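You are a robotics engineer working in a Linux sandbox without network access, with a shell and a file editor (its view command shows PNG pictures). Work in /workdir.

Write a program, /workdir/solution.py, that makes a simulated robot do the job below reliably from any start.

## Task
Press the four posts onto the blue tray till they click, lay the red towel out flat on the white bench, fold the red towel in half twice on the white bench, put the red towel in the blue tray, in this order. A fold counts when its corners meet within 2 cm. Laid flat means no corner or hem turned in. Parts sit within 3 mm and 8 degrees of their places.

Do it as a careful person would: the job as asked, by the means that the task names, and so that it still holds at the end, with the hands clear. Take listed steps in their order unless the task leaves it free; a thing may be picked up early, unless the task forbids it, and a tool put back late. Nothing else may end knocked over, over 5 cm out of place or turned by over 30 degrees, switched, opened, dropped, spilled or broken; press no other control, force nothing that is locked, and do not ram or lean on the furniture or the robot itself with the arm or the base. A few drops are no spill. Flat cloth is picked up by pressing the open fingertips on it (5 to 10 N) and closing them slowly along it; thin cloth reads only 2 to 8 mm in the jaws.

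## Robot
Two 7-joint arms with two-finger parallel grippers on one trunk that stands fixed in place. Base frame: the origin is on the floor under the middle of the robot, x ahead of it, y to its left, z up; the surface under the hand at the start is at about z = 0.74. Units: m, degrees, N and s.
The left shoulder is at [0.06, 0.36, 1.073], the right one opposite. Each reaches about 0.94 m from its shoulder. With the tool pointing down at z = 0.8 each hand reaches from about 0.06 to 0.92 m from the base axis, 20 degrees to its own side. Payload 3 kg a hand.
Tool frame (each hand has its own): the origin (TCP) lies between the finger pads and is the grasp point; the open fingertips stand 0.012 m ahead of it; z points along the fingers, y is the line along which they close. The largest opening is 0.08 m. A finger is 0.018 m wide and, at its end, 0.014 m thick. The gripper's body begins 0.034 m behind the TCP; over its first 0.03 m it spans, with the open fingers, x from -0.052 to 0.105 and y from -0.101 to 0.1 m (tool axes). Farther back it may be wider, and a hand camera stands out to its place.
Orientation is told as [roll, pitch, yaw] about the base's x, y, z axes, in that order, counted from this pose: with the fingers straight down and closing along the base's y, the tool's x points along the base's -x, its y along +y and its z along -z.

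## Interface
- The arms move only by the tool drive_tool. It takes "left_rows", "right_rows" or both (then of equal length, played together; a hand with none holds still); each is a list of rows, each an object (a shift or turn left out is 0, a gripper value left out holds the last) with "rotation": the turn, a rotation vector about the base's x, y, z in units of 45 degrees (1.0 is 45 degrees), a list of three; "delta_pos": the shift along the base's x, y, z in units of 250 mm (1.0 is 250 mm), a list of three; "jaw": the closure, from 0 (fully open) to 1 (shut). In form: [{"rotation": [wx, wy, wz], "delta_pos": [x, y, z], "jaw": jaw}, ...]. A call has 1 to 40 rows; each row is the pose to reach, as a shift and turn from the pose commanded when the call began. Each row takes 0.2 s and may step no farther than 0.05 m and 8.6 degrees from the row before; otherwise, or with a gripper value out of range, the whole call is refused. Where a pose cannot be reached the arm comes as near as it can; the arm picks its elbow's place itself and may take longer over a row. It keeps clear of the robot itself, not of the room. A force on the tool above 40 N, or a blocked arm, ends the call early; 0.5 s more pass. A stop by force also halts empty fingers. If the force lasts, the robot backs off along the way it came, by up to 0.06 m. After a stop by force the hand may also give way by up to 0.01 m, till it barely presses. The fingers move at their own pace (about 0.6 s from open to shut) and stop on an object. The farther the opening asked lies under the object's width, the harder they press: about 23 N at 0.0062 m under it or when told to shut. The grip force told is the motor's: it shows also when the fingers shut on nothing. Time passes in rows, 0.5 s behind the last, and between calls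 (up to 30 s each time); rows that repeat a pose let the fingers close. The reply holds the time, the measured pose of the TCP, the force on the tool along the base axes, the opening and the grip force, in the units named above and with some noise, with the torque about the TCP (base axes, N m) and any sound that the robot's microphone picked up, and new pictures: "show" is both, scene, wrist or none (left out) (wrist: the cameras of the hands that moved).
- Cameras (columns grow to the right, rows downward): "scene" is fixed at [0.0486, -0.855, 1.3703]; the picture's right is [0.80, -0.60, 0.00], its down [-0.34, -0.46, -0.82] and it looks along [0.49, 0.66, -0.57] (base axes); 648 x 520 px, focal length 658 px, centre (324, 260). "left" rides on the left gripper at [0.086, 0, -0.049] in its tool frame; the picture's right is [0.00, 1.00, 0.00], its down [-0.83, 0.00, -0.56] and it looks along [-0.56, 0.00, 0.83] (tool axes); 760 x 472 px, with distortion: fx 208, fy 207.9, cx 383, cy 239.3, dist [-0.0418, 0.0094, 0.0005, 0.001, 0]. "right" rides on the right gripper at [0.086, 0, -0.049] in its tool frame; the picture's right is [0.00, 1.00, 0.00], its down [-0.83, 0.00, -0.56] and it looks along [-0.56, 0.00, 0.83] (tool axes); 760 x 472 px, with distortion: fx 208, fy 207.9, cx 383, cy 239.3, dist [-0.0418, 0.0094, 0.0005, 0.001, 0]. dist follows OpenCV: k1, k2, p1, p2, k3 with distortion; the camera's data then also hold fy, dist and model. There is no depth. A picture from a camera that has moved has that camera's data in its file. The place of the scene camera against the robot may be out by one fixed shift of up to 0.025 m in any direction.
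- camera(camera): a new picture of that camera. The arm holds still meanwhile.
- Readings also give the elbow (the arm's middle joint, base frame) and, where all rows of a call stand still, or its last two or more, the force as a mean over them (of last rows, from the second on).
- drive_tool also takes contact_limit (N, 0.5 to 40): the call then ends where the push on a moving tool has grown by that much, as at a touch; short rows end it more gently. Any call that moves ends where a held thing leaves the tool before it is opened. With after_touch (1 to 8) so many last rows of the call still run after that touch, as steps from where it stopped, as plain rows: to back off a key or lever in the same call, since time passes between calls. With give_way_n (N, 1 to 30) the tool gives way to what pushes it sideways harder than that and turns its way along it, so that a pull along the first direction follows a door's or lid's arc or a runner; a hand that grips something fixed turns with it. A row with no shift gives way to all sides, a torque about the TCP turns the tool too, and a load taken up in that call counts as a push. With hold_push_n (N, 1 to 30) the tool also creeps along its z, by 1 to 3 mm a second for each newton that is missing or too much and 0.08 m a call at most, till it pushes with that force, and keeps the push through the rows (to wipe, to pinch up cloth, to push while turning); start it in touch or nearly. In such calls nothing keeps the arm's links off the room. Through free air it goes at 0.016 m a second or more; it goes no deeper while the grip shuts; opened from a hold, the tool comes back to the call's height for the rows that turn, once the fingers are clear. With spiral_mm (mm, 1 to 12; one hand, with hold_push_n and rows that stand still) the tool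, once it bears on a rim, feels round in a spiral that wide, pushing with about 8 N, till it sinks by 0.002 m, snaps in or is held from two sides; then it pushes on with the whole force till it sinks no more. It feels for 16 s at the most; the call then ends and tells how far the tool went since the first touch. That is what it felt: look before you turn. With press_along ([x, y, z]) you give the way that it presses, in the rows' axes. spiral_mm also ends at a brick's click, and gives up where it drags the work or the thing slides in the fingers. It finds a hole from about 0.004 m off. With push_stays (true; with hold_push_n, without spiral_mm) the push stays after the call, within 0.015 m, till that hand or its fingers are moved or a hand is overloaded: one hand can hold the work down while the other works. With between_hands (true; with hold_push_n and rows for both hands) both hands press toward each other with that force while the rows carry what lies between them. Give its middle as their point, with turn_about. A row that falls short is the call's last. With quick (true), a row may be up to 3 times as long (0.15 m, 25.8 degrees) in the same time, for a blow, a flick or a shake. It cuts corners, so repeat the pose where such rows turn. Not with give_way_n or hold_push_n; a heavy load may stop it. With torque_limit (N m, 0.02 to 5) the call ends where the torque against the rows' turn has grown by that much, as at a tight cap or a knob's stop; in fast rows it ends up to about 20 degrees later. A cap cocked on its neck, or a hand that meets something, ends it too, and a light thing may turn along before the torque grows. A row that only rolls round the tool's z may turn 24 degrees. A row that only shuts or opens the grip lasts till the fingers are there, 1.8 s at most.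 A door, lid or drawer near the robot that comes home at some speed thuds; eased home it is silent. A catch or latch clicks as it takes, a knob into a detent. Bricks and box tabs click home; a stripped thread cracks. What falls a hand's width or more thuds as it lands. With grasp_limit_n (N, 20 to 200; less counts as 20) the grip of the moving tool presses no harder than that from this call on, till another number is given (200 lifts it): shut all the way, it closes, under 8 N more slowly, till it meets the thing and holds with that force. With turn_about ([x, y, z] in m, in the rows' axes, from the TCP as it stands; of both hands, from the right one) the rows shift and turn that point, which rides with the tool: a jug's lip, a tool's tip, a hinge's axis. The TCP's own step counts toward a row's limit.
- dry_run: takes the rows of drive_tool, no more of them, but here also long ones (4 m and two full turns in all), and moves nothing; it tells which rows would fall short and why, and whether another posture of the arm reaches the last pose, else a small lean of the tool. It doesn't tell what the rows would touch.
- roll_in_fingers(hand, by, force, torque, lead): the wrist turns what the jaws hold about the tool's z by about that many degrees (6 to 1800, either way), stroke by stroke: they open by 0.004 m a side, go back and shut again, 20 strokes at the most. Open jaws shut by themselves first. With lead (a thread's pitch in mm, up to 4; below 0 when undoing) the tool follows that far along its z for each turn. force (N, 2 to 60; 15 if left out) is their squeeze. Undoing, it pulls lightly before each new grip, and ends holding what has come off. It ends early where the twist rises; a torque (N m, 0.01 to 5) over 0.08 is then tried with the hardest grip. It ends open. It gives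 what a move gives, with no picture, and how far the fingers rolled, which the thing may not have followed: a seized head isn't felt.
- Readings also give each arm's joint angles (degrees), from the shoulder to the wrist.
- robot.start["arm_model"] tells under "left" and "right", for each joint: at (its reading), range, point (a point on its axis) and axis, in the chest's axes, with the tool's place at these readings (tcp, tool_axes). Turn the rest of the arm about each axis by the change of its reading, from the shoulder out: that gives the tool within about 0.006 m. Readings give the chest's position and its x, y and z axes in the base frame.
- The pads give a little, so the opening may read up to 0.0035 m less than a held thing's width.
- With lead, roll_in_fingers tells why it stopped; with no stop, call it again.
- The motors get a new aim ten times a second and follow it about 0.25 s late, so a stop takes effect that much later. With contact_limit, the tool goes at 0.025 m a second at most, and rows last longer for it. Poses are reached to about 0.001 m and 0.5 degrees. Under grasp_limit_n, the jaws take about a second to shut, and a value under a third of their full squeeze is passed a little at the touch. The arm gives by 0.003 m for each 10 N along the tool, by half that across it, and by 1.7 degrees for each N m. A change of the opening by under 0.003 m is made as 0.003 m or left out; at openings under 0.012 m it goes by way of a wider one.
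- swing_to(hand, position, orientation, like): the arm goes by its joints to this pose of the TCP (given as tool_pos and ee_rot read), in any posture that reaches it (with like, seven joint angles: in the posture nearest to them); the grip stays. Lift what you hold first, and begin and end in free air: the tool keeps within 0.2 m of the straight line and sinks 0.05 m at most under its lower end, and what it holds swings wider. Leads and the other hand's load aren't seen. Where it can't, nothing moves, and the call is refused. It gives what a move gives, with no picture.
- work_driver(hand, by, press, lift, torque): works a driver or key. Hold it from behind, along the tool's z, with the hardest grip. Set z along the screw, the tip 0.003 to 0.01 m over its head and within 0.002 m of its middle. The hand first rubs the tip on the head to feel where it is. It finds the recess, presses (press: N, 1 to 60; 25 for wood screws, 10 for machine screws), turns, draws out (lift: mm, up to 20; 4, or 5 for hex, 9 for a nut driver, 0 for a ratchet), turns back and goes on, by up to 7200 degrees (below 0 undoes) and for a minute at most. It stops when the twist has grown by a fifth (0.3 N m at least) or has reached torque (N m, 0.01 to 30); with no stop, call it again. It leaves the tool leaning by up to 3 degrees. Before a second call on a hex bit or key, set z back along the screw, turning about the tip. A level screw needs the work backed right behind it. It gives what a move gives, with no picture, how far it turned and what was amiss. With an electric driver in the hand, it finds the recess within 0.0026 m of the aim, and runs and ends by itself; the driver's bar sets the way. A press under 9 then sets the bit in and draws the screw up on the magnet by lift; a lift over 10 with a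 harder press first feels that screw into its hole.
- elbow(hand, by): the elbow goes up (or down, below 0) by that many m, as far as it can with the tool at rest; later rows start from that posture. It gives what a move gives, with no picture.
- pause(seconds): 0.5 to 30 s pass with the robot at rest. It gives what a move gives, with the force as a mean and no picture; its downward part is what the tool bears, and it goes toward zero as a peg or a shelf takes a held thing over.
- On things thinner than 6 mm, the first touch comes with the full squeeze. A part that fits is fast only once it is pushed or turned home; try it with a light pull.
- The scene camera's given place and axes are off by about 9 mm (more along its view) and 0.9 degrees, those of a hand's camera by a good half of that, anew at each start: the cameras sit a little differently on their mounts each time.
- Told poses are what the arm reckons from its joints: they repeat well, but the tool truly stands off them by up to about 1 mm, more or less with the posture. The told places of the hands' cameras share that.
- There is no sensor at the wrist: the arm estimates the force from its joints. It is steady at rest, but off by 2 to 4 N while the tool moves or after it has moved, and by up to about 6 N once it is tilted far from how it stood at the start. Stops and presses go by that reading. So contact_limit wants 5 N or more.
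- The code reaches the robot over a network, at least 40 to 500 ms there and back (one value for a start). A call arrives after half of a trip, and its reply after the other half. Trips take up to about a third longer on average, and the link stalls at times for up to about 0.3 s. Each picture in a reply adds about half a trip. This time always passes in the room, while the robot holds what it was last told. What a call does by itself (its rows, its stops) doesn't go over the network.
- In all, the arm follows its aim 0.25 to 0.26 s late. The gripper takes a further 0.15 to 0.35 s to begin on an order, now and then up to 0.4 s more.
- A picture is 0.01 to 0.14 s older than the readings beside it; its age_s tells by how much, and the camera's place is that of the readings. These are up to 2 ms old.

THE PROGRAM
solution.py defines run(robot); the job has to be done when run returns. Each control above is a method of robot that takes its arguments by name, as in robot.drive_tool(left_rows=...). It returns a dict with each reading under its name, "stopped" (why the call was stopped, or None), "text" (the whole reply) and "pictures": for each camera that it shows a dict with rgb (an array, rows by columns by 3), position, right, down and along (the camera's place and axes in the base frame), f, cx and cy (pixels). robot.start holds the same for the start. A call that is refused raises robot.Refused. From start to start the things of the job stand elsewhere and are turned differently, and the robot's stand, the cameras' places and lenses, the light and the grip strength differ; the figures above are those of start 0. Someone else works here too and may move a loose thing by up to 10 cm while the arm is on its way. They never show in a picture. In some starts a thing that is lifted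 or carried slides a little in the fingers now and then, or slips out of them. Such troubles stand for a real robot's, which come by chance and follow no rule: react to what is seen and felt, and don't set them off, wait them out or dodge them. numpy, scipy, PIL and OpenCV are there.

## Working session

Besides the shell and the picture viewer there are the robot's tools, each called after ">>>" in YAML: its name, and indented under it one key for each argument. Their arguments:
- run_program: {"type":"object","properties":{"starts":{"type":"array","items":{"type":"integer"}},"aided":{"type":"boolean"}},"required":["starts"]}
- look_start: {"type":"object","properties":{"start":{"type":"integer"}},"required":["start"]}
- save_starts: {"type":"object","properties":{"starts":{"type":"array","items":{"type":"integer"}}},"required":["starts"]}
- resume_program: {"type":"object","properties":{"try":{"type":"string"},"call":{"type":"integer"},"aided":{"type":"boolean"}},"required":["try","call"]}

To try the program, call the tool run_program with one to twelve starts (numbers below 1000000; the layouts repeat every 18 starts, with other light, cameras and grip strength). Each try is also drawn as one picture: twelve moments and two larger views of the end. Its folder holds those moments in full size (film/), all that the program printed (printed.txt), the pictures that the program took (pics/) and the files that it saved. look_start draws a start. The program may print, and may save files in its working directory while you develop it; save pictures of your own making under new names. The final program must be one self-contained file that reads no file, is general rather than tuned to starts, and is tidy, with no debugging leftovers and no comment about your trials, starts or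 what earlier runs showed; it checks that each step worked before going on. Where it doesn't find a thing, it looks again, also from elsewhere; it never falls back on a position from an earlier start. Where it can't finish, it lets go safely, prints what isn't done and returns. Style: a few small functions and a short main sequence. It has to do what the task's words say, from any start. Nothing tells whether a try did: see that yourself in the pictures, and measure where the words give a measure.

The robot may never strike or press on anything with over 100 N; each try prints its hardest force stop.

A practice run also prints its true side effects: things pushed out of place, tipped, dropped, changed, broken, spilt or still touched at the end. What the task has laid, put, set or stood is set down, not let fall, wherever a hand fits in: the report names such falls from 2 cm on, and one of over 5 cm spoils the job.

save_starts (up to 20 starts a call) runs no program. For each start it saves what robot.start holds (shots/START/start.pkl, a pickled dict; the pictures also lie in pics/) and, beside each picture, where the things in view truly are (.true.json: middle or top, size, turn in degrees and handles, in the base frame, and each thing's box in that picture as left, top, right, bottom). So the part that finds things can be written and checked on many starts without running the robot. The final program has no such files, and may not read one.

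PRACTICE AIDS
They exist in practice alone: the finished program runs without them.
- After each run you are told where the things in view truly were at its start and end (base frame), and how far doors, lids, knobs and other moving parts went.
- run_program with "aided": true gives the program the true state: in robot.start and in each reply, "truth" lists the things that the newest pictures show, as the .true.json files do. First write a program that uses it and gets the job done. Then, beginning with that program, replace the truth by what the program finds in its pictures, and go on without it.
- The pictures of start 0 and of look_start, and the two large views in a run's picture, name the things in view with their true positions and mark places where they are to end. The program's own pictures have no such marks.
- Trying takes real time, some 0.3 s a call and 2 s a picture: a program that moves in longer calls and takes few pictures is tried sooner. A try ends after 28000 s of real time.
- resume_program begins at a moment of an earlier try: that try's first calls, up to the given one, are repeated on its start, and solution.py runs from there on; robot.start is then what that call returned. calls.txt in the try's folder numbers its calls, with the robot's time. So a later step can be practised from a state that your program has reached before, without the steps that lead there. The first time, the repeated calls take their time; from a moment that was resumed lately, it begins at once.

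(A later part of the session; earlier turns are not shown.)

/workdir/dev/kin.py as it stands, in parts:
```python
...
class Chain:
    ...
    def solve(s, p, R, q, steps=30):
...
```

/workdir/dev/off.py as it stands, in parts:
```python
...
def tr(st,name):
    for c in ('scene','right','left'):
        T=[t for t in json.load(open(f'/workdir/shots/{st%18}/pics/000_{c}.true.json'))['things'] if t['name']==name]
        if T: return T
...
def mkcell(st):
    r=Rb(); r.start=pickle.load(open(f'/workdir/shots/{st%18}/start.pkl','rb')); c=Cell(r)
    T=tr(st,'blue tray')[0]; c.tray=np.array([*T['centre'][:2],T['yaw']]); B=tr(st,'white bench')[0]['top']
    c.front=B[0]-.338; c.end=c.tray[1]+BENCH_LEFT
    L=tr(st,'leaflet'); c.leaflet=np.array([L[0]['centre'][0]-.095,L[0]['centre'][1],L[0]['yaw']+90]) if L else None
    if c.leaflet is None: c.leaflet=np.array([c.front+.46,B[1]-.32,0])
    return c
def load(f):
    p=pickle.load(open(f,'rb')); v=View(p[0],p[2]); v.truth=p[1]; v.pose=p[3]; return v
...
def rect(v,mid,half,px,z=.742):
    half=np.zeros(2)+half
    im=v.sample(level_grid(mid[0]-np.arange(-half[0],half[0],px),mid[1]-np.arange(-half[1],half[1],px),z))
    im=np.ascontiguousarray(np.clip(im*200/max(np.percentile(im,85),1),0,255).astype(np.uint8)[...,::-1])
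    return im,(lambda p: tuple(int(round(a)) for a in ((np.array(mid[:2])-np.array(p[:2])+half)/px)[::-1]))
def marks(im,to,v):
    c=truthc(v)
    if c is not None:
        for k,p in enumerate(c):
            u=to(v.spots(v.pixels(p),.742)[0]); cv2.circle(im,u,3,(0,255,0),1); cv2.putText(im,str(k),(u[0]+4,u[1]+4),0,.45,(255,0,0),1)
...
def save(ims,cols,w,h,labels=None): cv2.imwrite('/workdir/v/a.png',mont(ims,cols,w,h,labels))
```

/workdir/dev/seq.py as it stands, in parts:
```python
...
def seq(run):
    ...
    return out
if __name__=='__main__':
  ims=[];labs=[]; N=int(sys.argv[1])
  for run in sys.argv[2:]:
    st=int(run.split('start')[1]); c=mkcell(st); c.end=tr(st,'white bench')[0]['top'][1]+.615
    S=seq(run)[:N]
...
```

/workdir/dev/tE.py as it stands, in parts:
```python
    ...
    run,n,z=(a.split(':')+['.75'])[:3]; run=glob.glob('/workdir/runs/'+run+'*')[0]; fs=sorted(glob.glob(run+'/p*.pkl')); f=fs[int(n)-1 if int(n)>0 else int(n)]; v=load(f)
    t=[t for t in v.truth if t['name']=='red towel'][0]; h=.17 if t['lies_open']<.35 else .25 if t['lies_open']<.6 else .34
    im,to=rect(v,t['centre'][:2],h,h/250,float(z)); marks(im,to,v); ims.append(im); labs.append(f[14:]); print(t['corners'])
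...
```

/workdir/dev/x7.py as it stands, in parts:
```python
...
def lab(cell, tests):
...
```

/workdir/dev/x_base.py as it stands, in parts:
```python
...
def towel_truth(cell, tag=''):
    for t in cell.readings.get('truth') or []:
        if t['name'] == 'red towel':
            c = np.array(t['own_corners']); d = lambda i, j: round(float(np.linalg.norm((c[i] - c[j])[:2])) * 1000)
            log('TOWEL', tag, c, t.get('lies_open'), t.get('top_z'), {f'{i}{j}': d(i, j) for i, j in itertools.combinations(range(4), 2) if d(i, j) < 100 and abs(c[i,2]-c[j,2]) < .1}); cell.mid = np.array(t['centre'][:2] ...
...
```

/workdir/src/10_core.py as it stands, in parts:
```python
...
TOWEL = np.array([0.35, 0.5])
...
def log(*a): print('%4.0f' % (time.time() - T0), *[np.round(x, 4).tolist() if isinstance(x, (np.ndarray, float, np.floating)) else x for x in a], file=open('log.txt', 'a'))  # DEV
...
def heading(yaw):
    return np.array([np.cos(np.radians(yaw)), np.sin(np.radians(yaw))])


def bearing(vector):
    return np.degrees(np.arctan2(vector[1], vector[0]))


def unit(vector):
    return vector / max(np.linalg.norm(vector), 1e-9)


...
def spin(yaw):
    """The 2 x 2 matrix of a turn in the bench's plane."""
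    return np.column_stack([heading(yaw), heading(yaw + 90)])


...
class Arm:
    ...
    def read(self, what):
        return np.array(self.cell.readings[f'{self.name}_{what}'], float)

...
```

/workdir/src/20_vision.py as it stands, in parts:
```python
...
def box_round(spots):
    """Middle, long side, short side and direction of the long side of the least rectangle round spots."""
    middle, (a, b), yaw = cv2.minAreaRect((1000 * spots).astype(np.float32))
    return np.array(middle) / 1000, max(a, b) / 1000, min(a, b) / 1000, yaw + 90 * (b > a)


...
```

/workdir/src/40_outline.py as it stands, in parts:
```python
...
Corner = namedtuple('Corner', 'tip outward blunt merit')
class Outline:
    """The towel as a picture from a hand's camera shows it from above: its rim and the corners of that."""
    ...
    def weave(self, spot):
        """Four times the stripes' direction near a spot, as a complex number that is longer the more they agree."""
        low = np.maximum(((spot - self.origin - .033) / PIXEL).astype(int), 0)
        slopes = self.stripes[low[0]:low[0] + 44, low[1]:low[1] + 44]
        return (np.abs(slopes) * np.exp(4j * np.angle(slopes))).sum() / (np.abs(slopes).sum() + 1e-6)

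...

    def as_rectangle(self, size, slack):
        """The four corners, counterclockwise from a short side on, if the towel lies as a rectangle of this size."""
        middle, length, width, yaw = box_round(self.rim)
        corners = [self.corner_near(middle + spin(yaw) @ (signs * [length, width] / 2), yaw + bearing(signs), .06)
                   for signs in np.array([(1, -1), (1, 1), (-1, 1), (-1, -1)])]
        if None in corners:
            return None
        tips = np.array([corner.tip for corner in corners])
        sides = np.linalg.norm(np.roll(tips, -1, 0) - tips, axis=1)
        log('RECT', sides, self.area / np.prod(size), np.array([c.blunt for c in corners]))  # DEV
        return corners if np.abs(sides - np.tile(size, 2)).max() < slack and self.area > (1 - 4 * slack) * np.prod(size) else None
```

View /workdir/v/b.png

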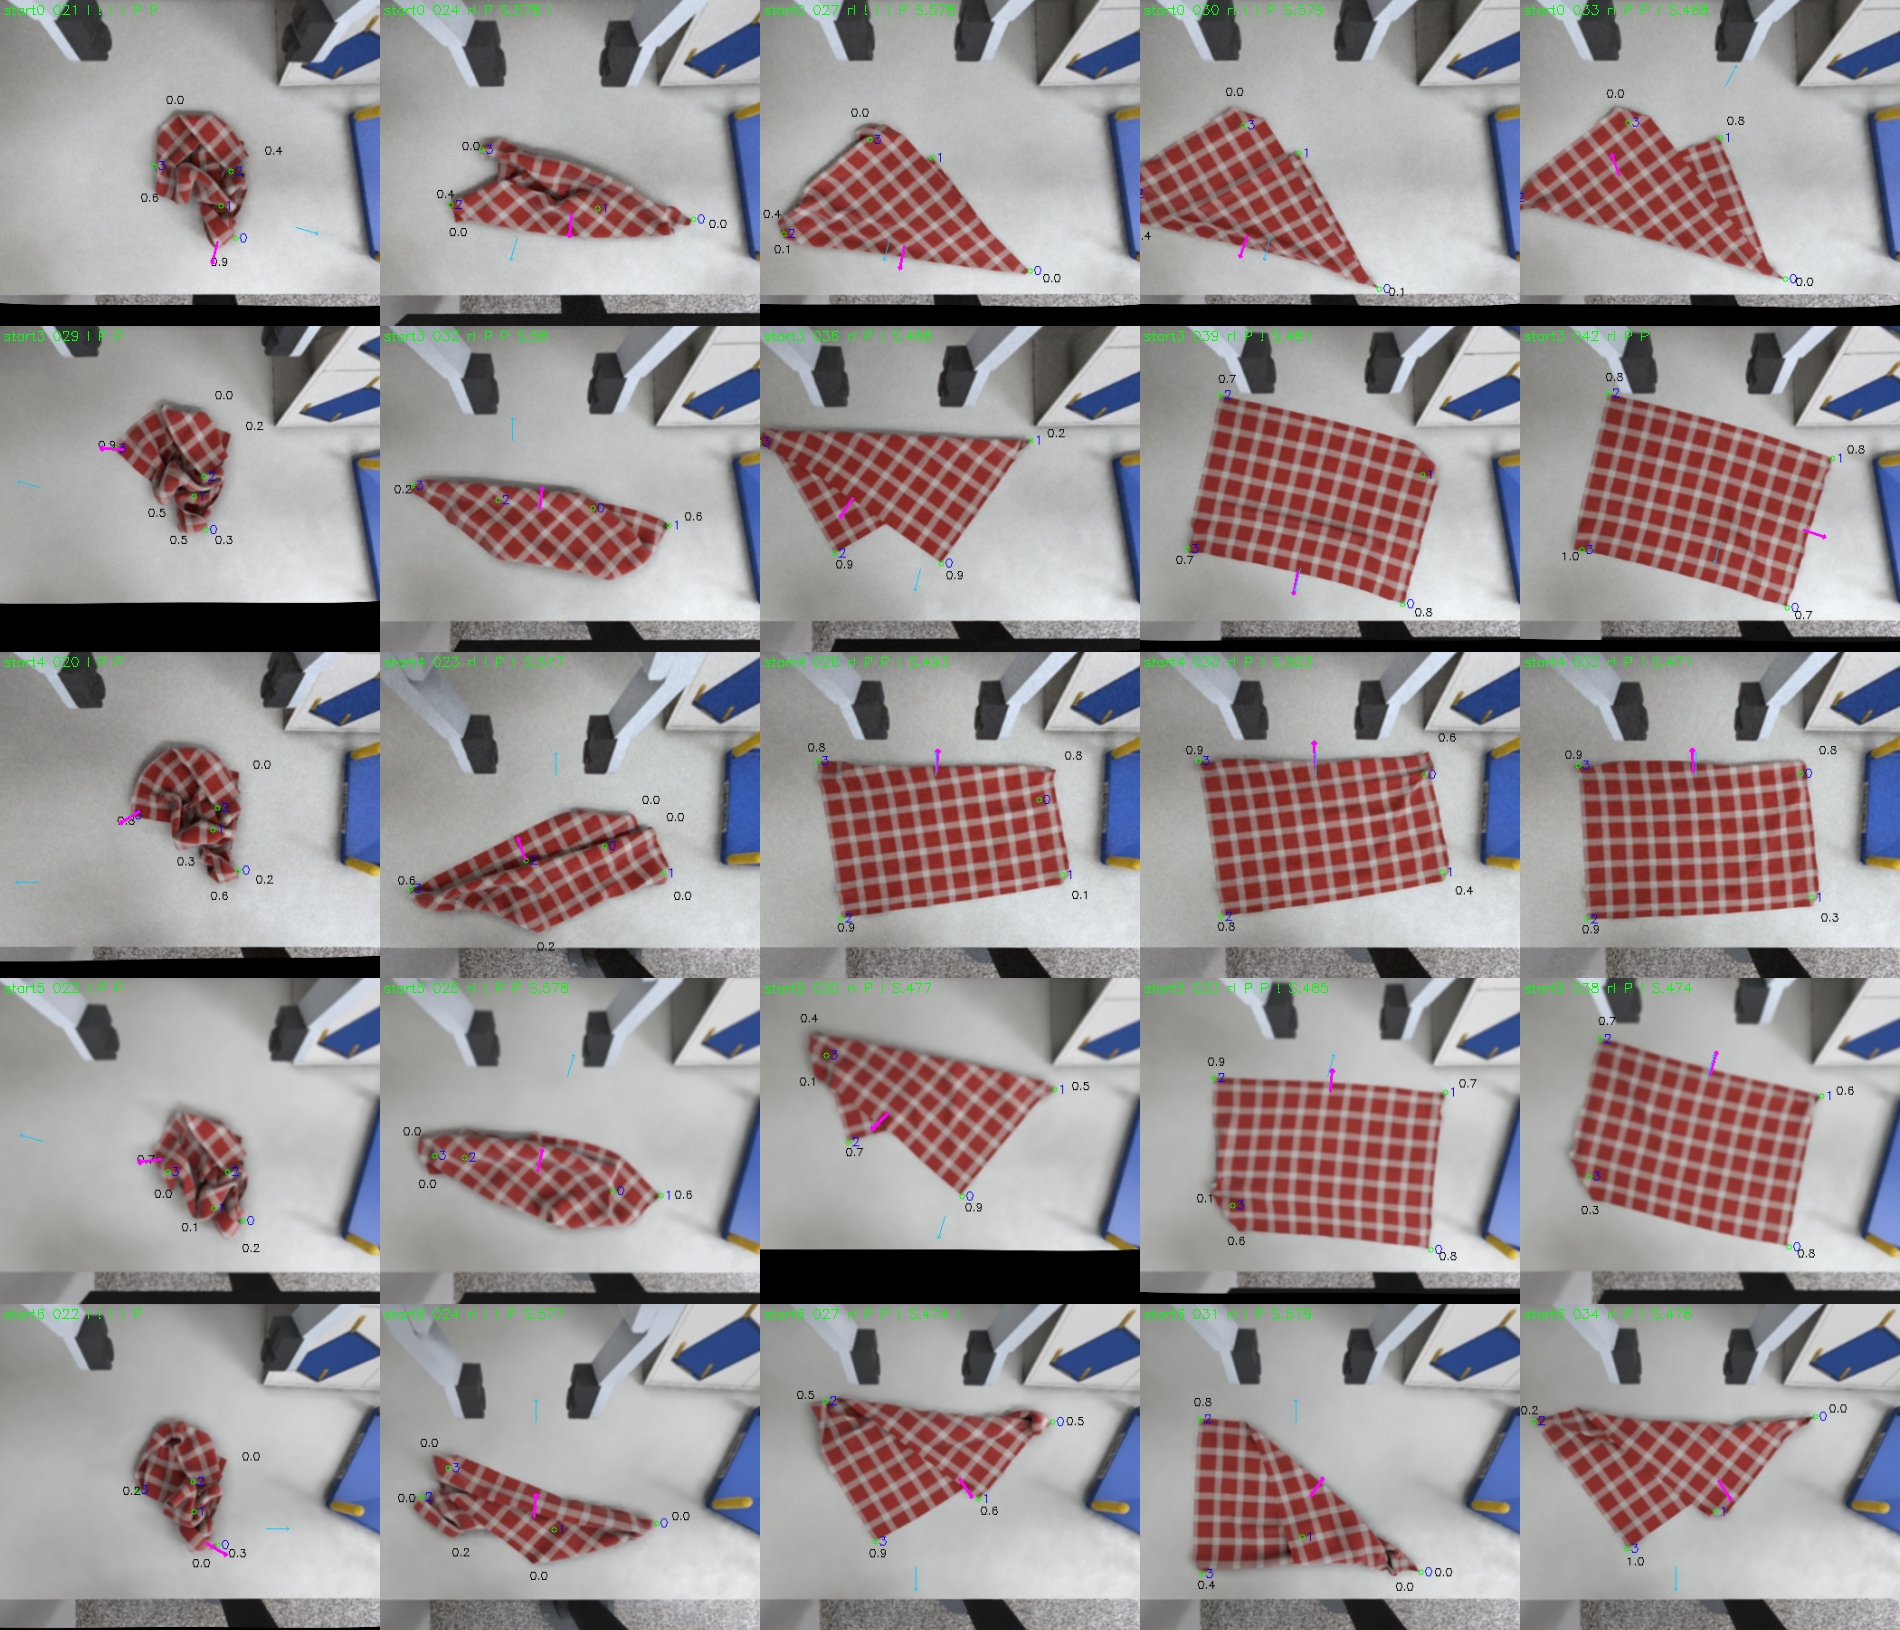

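View /workdir/v/a.png

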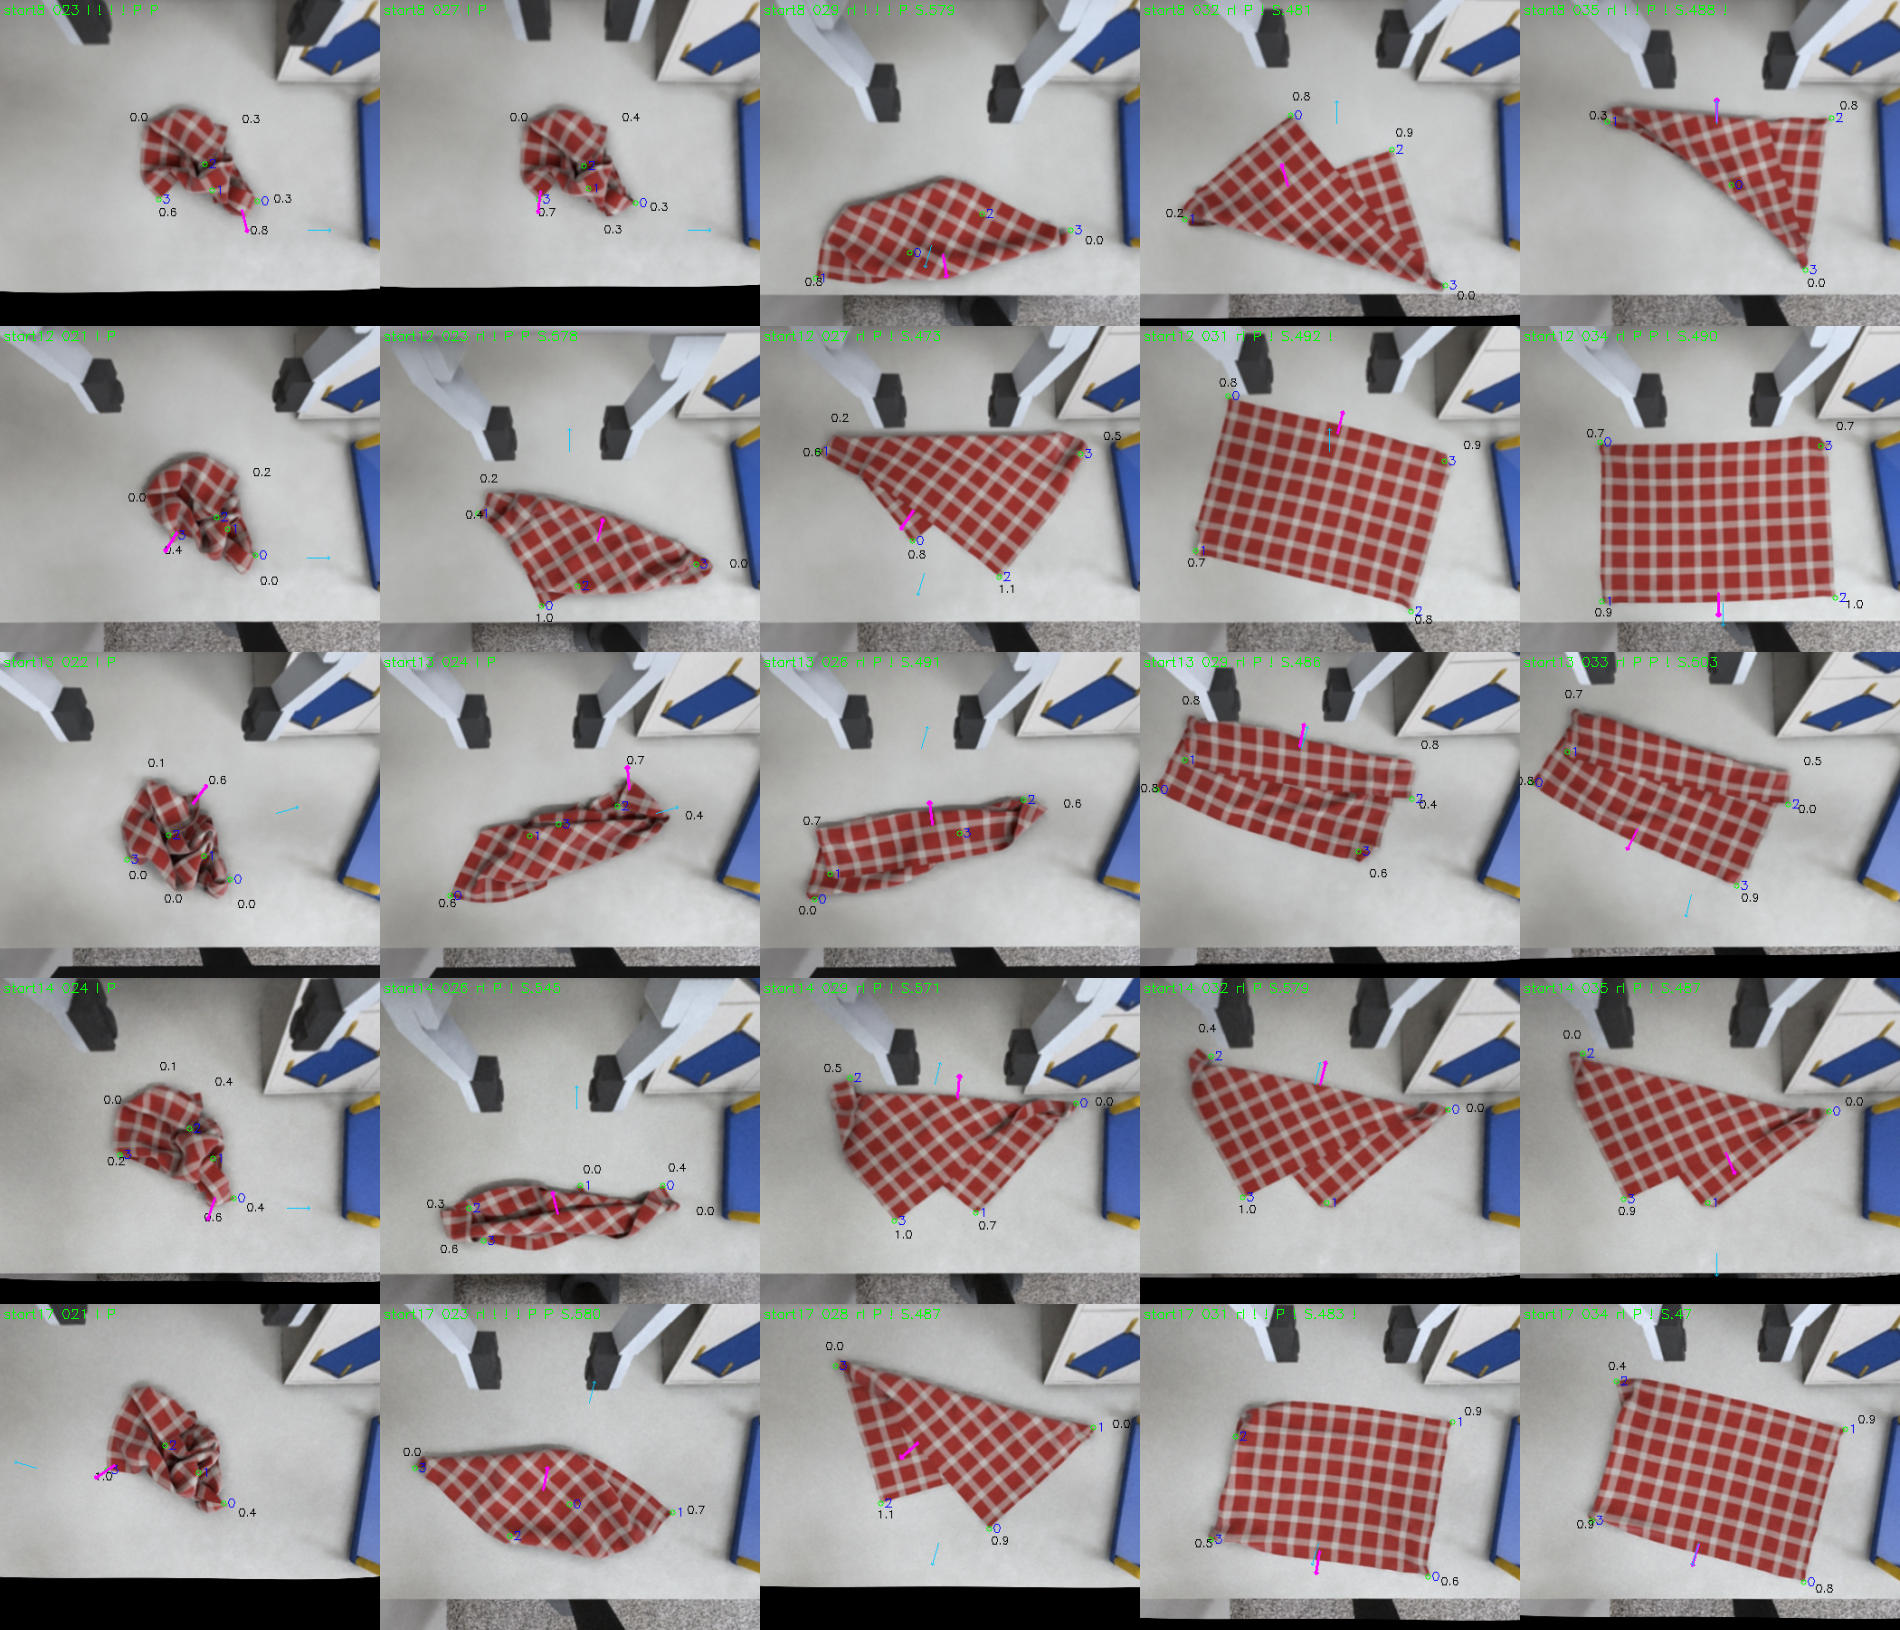

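```bash
cd /workdir; python3 - <<'E'
s=open('src/40_outline.py').read()
a=s.index('    def as_rectangle')
s=s[:a]+'''    def runs_along(self, start, end):
        """Near 1 if the stripes on top follow the line between two spots of the rim, near 0 if another layer covers it."""
        inward = .035 * unit(self.middle - (start + end) / 2)
        weaves = np.array([self.weave(spot + inward) for spot in np.linspace(start, end, 9)[2:-2]])
        return np.sort((weaves / np.abs(weaves).mean() * np.exp(-4j * np.radians(bearing(end - start)))).real)[:3].mean()

    def as_rectangle(self, size, slack):
        """Where the straight sides meet, counterclockwise from a short side on, if the towel lies as a rectangle of this size.
        Each of these corners is as blunt as the rim stays off it."""
        middle, length, width, yaw = box_round(self.rim)
        half, corners = np.array([length, width]) / 2, []
        for signs in np.array([(1, -1), (1, 1), (-1, 1), (-1, -1)]):
            inside, lines = half - (self.rim - middle) @ spin(yaw) * signs, []
            for depth, along in (inside.T, inside.T[::-1]):
                side = (depth < .045) & (along > .4 * half.min()) & (along < 1.2 * half.min())
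                if side.sum() < 20:
                    return None
                lines.append(np.polyfit(along[side], depth[side], 1))
            (a, b), (c, d) = lines
            tip = middle + spin(yaw) @ (signs * (half - np.linalg.solve([[1, -a], [-c, 1]], [b, d])))
            blunt = max(-cv2.pointPolygonTest(self.rim.astype(np.float32), tip.tolist(), True), 0)
            corners.append(Corner(tip, yaw + bearing(signs), blunt, 1))
        tips = np.array([corner.tip for corner in corners])
        sides = np.linalg.norm(np.roll(tips, -1, 0) - tips, axis=1)
        log('RECT', sides, self.area / np.prod(size), np.array([c.blunt for c in corners]))  # DEV
        return corners if np.abs(sides - np.tile(size, 2)).max() < slack and self.area > (1 - 4 * slack) * np.prod(size) else None


'''
open('src/40_outline.py','w').write(s)
E
cat > dev/tK.py <<'E'
exec(open('/workdir/dev/seq.py').read().split("if __name__")[0])
ims=[];labs=[]
for run in sorted(glob.glob('runs/046_*')):
    st=int(run.split('start')[1]); c=mkcell(st); c.end=tr(st,'white bench')[0]['top'][1]+.615
    for f,h,p,*sp in seq(run):
        v=load(f); t=[t for t in v.truth if t['name']=='red towel'][0]; T=np.array(t['own_corners']); o=Outline(c,v); lab=f[9:-9].replace('/p',' ')
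        if t['lies_open']>.8:
            k=o.as_rectangle(TOWEL,.05)
            if not k: print(lab,t['lies_open'],'none'); continue
            tips=np.array([q.tip for q in k]); j=[np.linalg.norm(T[:,:2]-q.tip,axis=1).argmin() for q in k]
            print(lab,t['lies_open'],'%.3f'%(o.area/.175),(np.linalg.norm(np.roll(tips,-1,0)-tips,axis=1)*1000).round(),' '.join('%d:b%2.0f d%2.0f z%2.0f |'%(i,q.blunt*1000,np.linalg.norm(T[i,:2]-q.tip)*1000,(T[i,2]-.74)*1000) for q,i in zip(k,j)))
            for q,i in zip(k,j):
                if q.blunt>.006 or np.linalg.norm(T[i,:2]-q.tip)>.014:
                    im,to=rect(v,q.tip-.04*heading(q.outward),.08,.001); marks(im,to,v); cv2.circle(im,to(q.tip),3,(255,0,255),1); ims.append(im); labs.append(lab[5:]+' b%.0f'%(q.blunt*1000))
        else:
            out=[]
            for a,b in itertools.combinations(o.corners,2):
                if .45<np.linalg.norm(a.tip-b.tip)<.54 and max(a.merit,b.merit)>.5:
                    ids=[(np.linalg.norm(T[:,:2]-q.tip,axis=1).argmin(),np.linalg.norm(T[:,:2]-q.tip,axis=1).min()) for q in (a,b)]
                    out.append('%s %.2f'%(''.join(str(i) if d<.05 else '?' for i,d in ids),o.runs_along(a.tip,b.tip)))
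            print(lab,t['lies_open'],out)
save(ims,10,180,180,labs)
E
python3 dev/tK.py
```

```text
start0 021 0.22 []
start0 024 0.36 []
start0 027 0.51 []
start0 030 0.59 []
start0 033 0.6 ['12 0.25']
start0 038 0.43 ['12 0.11']
start0 042 0.43 ['12 -0.05']
start0 049 0.44 []
start0 053 0.42 []
start12 021 0.2 []
start12 023 0.39 []
start12 027 0.59 ['?2 0.87', '12 0.71']
start12 031 0.98 0.999 [349. 502. 346. 505.] 0:b 0 d 6 z 8 | 1:b16 d11 z 1 | 2:b 0 d 7 z 8 | 3:b11 d20 z 1 |
start12 034 0.98 1.005 [347. 511. 355. 493.] 0:b 0 d 9 z 5 | 1:b 6 d 4 z 1 | 2:b 1 d 4 z 5 | 3:b11 d22 z 1 |
start12 038 0.93 0.954 [314. 498. 356. 510.] 0:b 3 d15 z 1 | 1:b 4 d 4 z 1 | 2:b 3 d 3 z 6 | 3:b15 d25 z 1 |
start12 041 0.92 0.947 [313. 511. 346. 499.] 0:b 0 d19 z 1 | 1:b24 d43 z 1 | 2:b 4 d 4 z 6 | 3:b 2 d12 z 1 |
start12 044 0.97 0.994 [341. 510. 350. 502.] 0:b 6 d 9 z 6 | 1:b26 d44 z 1 | 2:b 4 d 3 z 6 | 3:b10 d21 z 1 |
start12 047 0.97 1.001 [349. 512. 357. 492.] 0:b 1 d 5 z 7 | 1:b 5 d 6 z 1 | 2:b 4 d 4 z 6 | 3:b12 d23 z 1 |
start13 022 0.21 []
start13 024 0.35 ['?0 -1.14', '?0 -0.42']
start13 026 0.35 ['?? 0.76']
start13 029 0.62 ['3? -0.41', '30 0.86', '2? 0.43', '?? 0.79']
start13 033 0.67 ['2? 0.51', '?? 0.80', '?3 -0.42', '03 0.88']
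start13 037 0.98 1.010 [347. 501. 350. 512.] 1:b 5 d 2 z 1 | 0:b 1 d 6 z 5 | 3:b 0 d 2 z 8 | 2:b 5 d 2 z 1 |
start13 046 0.5 []
start14 024 0.23 []
start14 026 0.28 ['?? -0.54', '0? -0.32']
start14 029 0.54 ['30 0.54']
start14 032 0.58 ['03 0.71']
start14 035 0.58 ['03 0.82']
start14 038 0.94 0.972 [349. 483. 326. 505.] 2:b 1 d 7 z 9 | 3:b 0 d13 z 7 | 0:b 0 d17 z16 | 1:b 9 d17 z15 |
start14 044 0.96 0.977 [345. 510. 338. 487.] 2:b 0 d 9 z 6 | 3:b 0 d11 z 7 | 0:b 7 d12 z14 | 1:b 5 d11 z14 |
start14 052 0.51 []
start15 021 0.23 []
start15 023 0.27 ['02 -0.65', '0? 0.26']
start15 026 0.27 ['02 -0.72', '0? -0.01']
start15 029 0.27 ['02 -0.71', '0? -0.02']
start15 032 0.27 ['02 -0.72', '0? 0.01']
start15 035 0.27 ['02 -0.73', '0? -0.05']
start15 038 0.27 ['02 -0.73', '0? -0.00']
start15 041 0.27 ['02 -0.74', '0? -0.04']
start15 044 0.27 ['02 -0.73', '0? 0.04']
start17 021 0.24 []
start17 023 0.47 []
start17 028 0.58 ['12 0.01', '30 0.80']
start17 031 0.87 none
start17 034 0.92 0.963 [328. 485. 351. 488.] 2:b 9 d32 z 1 | 3:b 0 d 2 z 3 | 0:b 2 d 1 z 3 | 1:b 1 d 3 z11 |
start17 037 0.93 0.973 [351. 500. 345. 483.] 2:b 7 d38 z 1 | 3:b24 d18 z 1 | 0:b 0 d 2 z 4 | 1:b 1 d 4 z10 |
start17 047 0.5 []
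start3 029 0.24 []
start3 032 0.4 []
start3 036 0.57 ['03 0.83', '12 -0.13']
start3 039 0.95 0.977 [351. 494. 345. 506.] 2:b 2 d10 z 1 | 3:b 4 d 3 z 1 | 0:b 1 d 4 z 4 | 1:b35 d71 z 1 |
start3 042 0.97 0.991 [350. 490. 345. 510.] 2:b 3 d 9 z 1 | 3:b 1 d17 z 1 | 0:b 2 d 4 z 7 | 1:b 4 d 2 z 1 |
start3 051 0.5 []
start4 020 0.24 []
start4 023 0.48 ['?3 0.63']
start4 026 0.85 none
start4 030 0.87 none
start4 033 0.93 0.958 [349. 509. 309. 494.] 3:b 8 d11 z 1 | 2:b 2 d10 z 1 | 1:b17 d27 z 1 | 0:b 0 d16 z 1 |
start4 036 0.92 0.953 [350. 508. 318. 503.] 3:b 2 d11 z16 | 2:b 4 d10 z 1 | 1:b16 d25 z 1 | 0:b 0 d12 z 1 |
start4 039 0.96 1.001 [348. 496. 340. 516.] 3:b 4 d 4 z 4 | 2:b 3 d 2 z 8 | 1:b 1 d11 z 1 | 0:b 7 d 9 z 1 |
start4 047 0.5 []
start5 022 0.2 []
start5 025 0.41 ['13 -0.93']
start5 030 0.54 ['0? 0.81', '12 -0.84']
start5 033 0.91 0.932 [332. 478. 344. 509.] 2:b 6 d 2 z 1 | 3:b41 d66 z 1 | 0:b 0 d 5 z 6 | 1:b 2 d 1 z 9 |
start5 038 0.95 0.969 [351. 504. 345. 491.] 2:b 2 d 7 z 6 | 3:b46 d64 z 1 | 0:b 5 d 6 z 7 | 1:b 2 d 4 z 9 |
start5 042 0.95 0.970 [346. 504. 349. 497.] 2:b 2 d 4 z 6 | 3:b45 d64 z 1 | 0:b 5 d 6 z 7 | 1:b 1 d 4 z 8 |
start5 046 0.95 0.964 [346. 501. 348. 495.] 2:b 2 d 4 z 6 | 3:b45 d58 z 1 | 0:b 5 d 5 z 7 | 1:b 6 d 3 z 5 |
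start5 050 0.93 0.946 [347. 506. 319. 482.] 2:b 0 d10 z 8 | 3:b44 d47 z 4 | 0:b 6 d 6 z 7 | 1:b13 d39 z 1 |
start5 054 0.93 0.950 [353. 504. 312. 496.] 2:b 1 d 5 z 9 | 3:b43 d46 z 5 | 0:b 5 d 6 z 7 | 1:b 0 d27 z 9 |
start6 022 0.2 []
start6 024 0.34 []
start6 027 0.52 ['02 -1.01', '03 0.26']
start6 031 0.54 []
start6 034 0.55 ['30 0.43']
start6 037 0.63 ['03 0.62']
start6 041 0.92 0.942 [358. 471. 317. 511.] 2:b 0 d 8 z 5 | 3:b 2 d 5 z 5 | 0:b 0 d25 z11 | 1:b12 d21 z19 |
start6 045 0.98 0.999 [356. 505. 347. 495.] 2:b 3 d 4 z 6 | 3:b 1 d 9 z 4 | 0:b 3 d 4 z 1 | 1:b 0 d 4 z 8 |
start6 053 0.51 []
start7 020 0.25 []
start7 022 0.34 ['?2 -0.28', '02 -0.06']
start7 025 0.56 []
start7 028 0.58 ['03 0.72']
start7 031 0.58 ['12 -0.36', '03 0.85']
start7 034 0.58 ['03 0.85', '21 -0.35']
start7 037 0.58 ['03 0.84', '21 -0.25']
start7 040 0.58 ['03 0.77']
start7 043 0.58 ['03 0.80']
start8 023 0.2 []
start8 027 0.2 []
start8 029 0.45 []
start8 032 0.58 ['30 0.92', '21 -0.13']
start8 035 0.42 ['21 0.22']
start8 038 0.42 []
start8 041 0.58 ['30 0.88', '21 0.10']
start8 044 0.46 ['21 0.44']
start8 047 0.45 []
```

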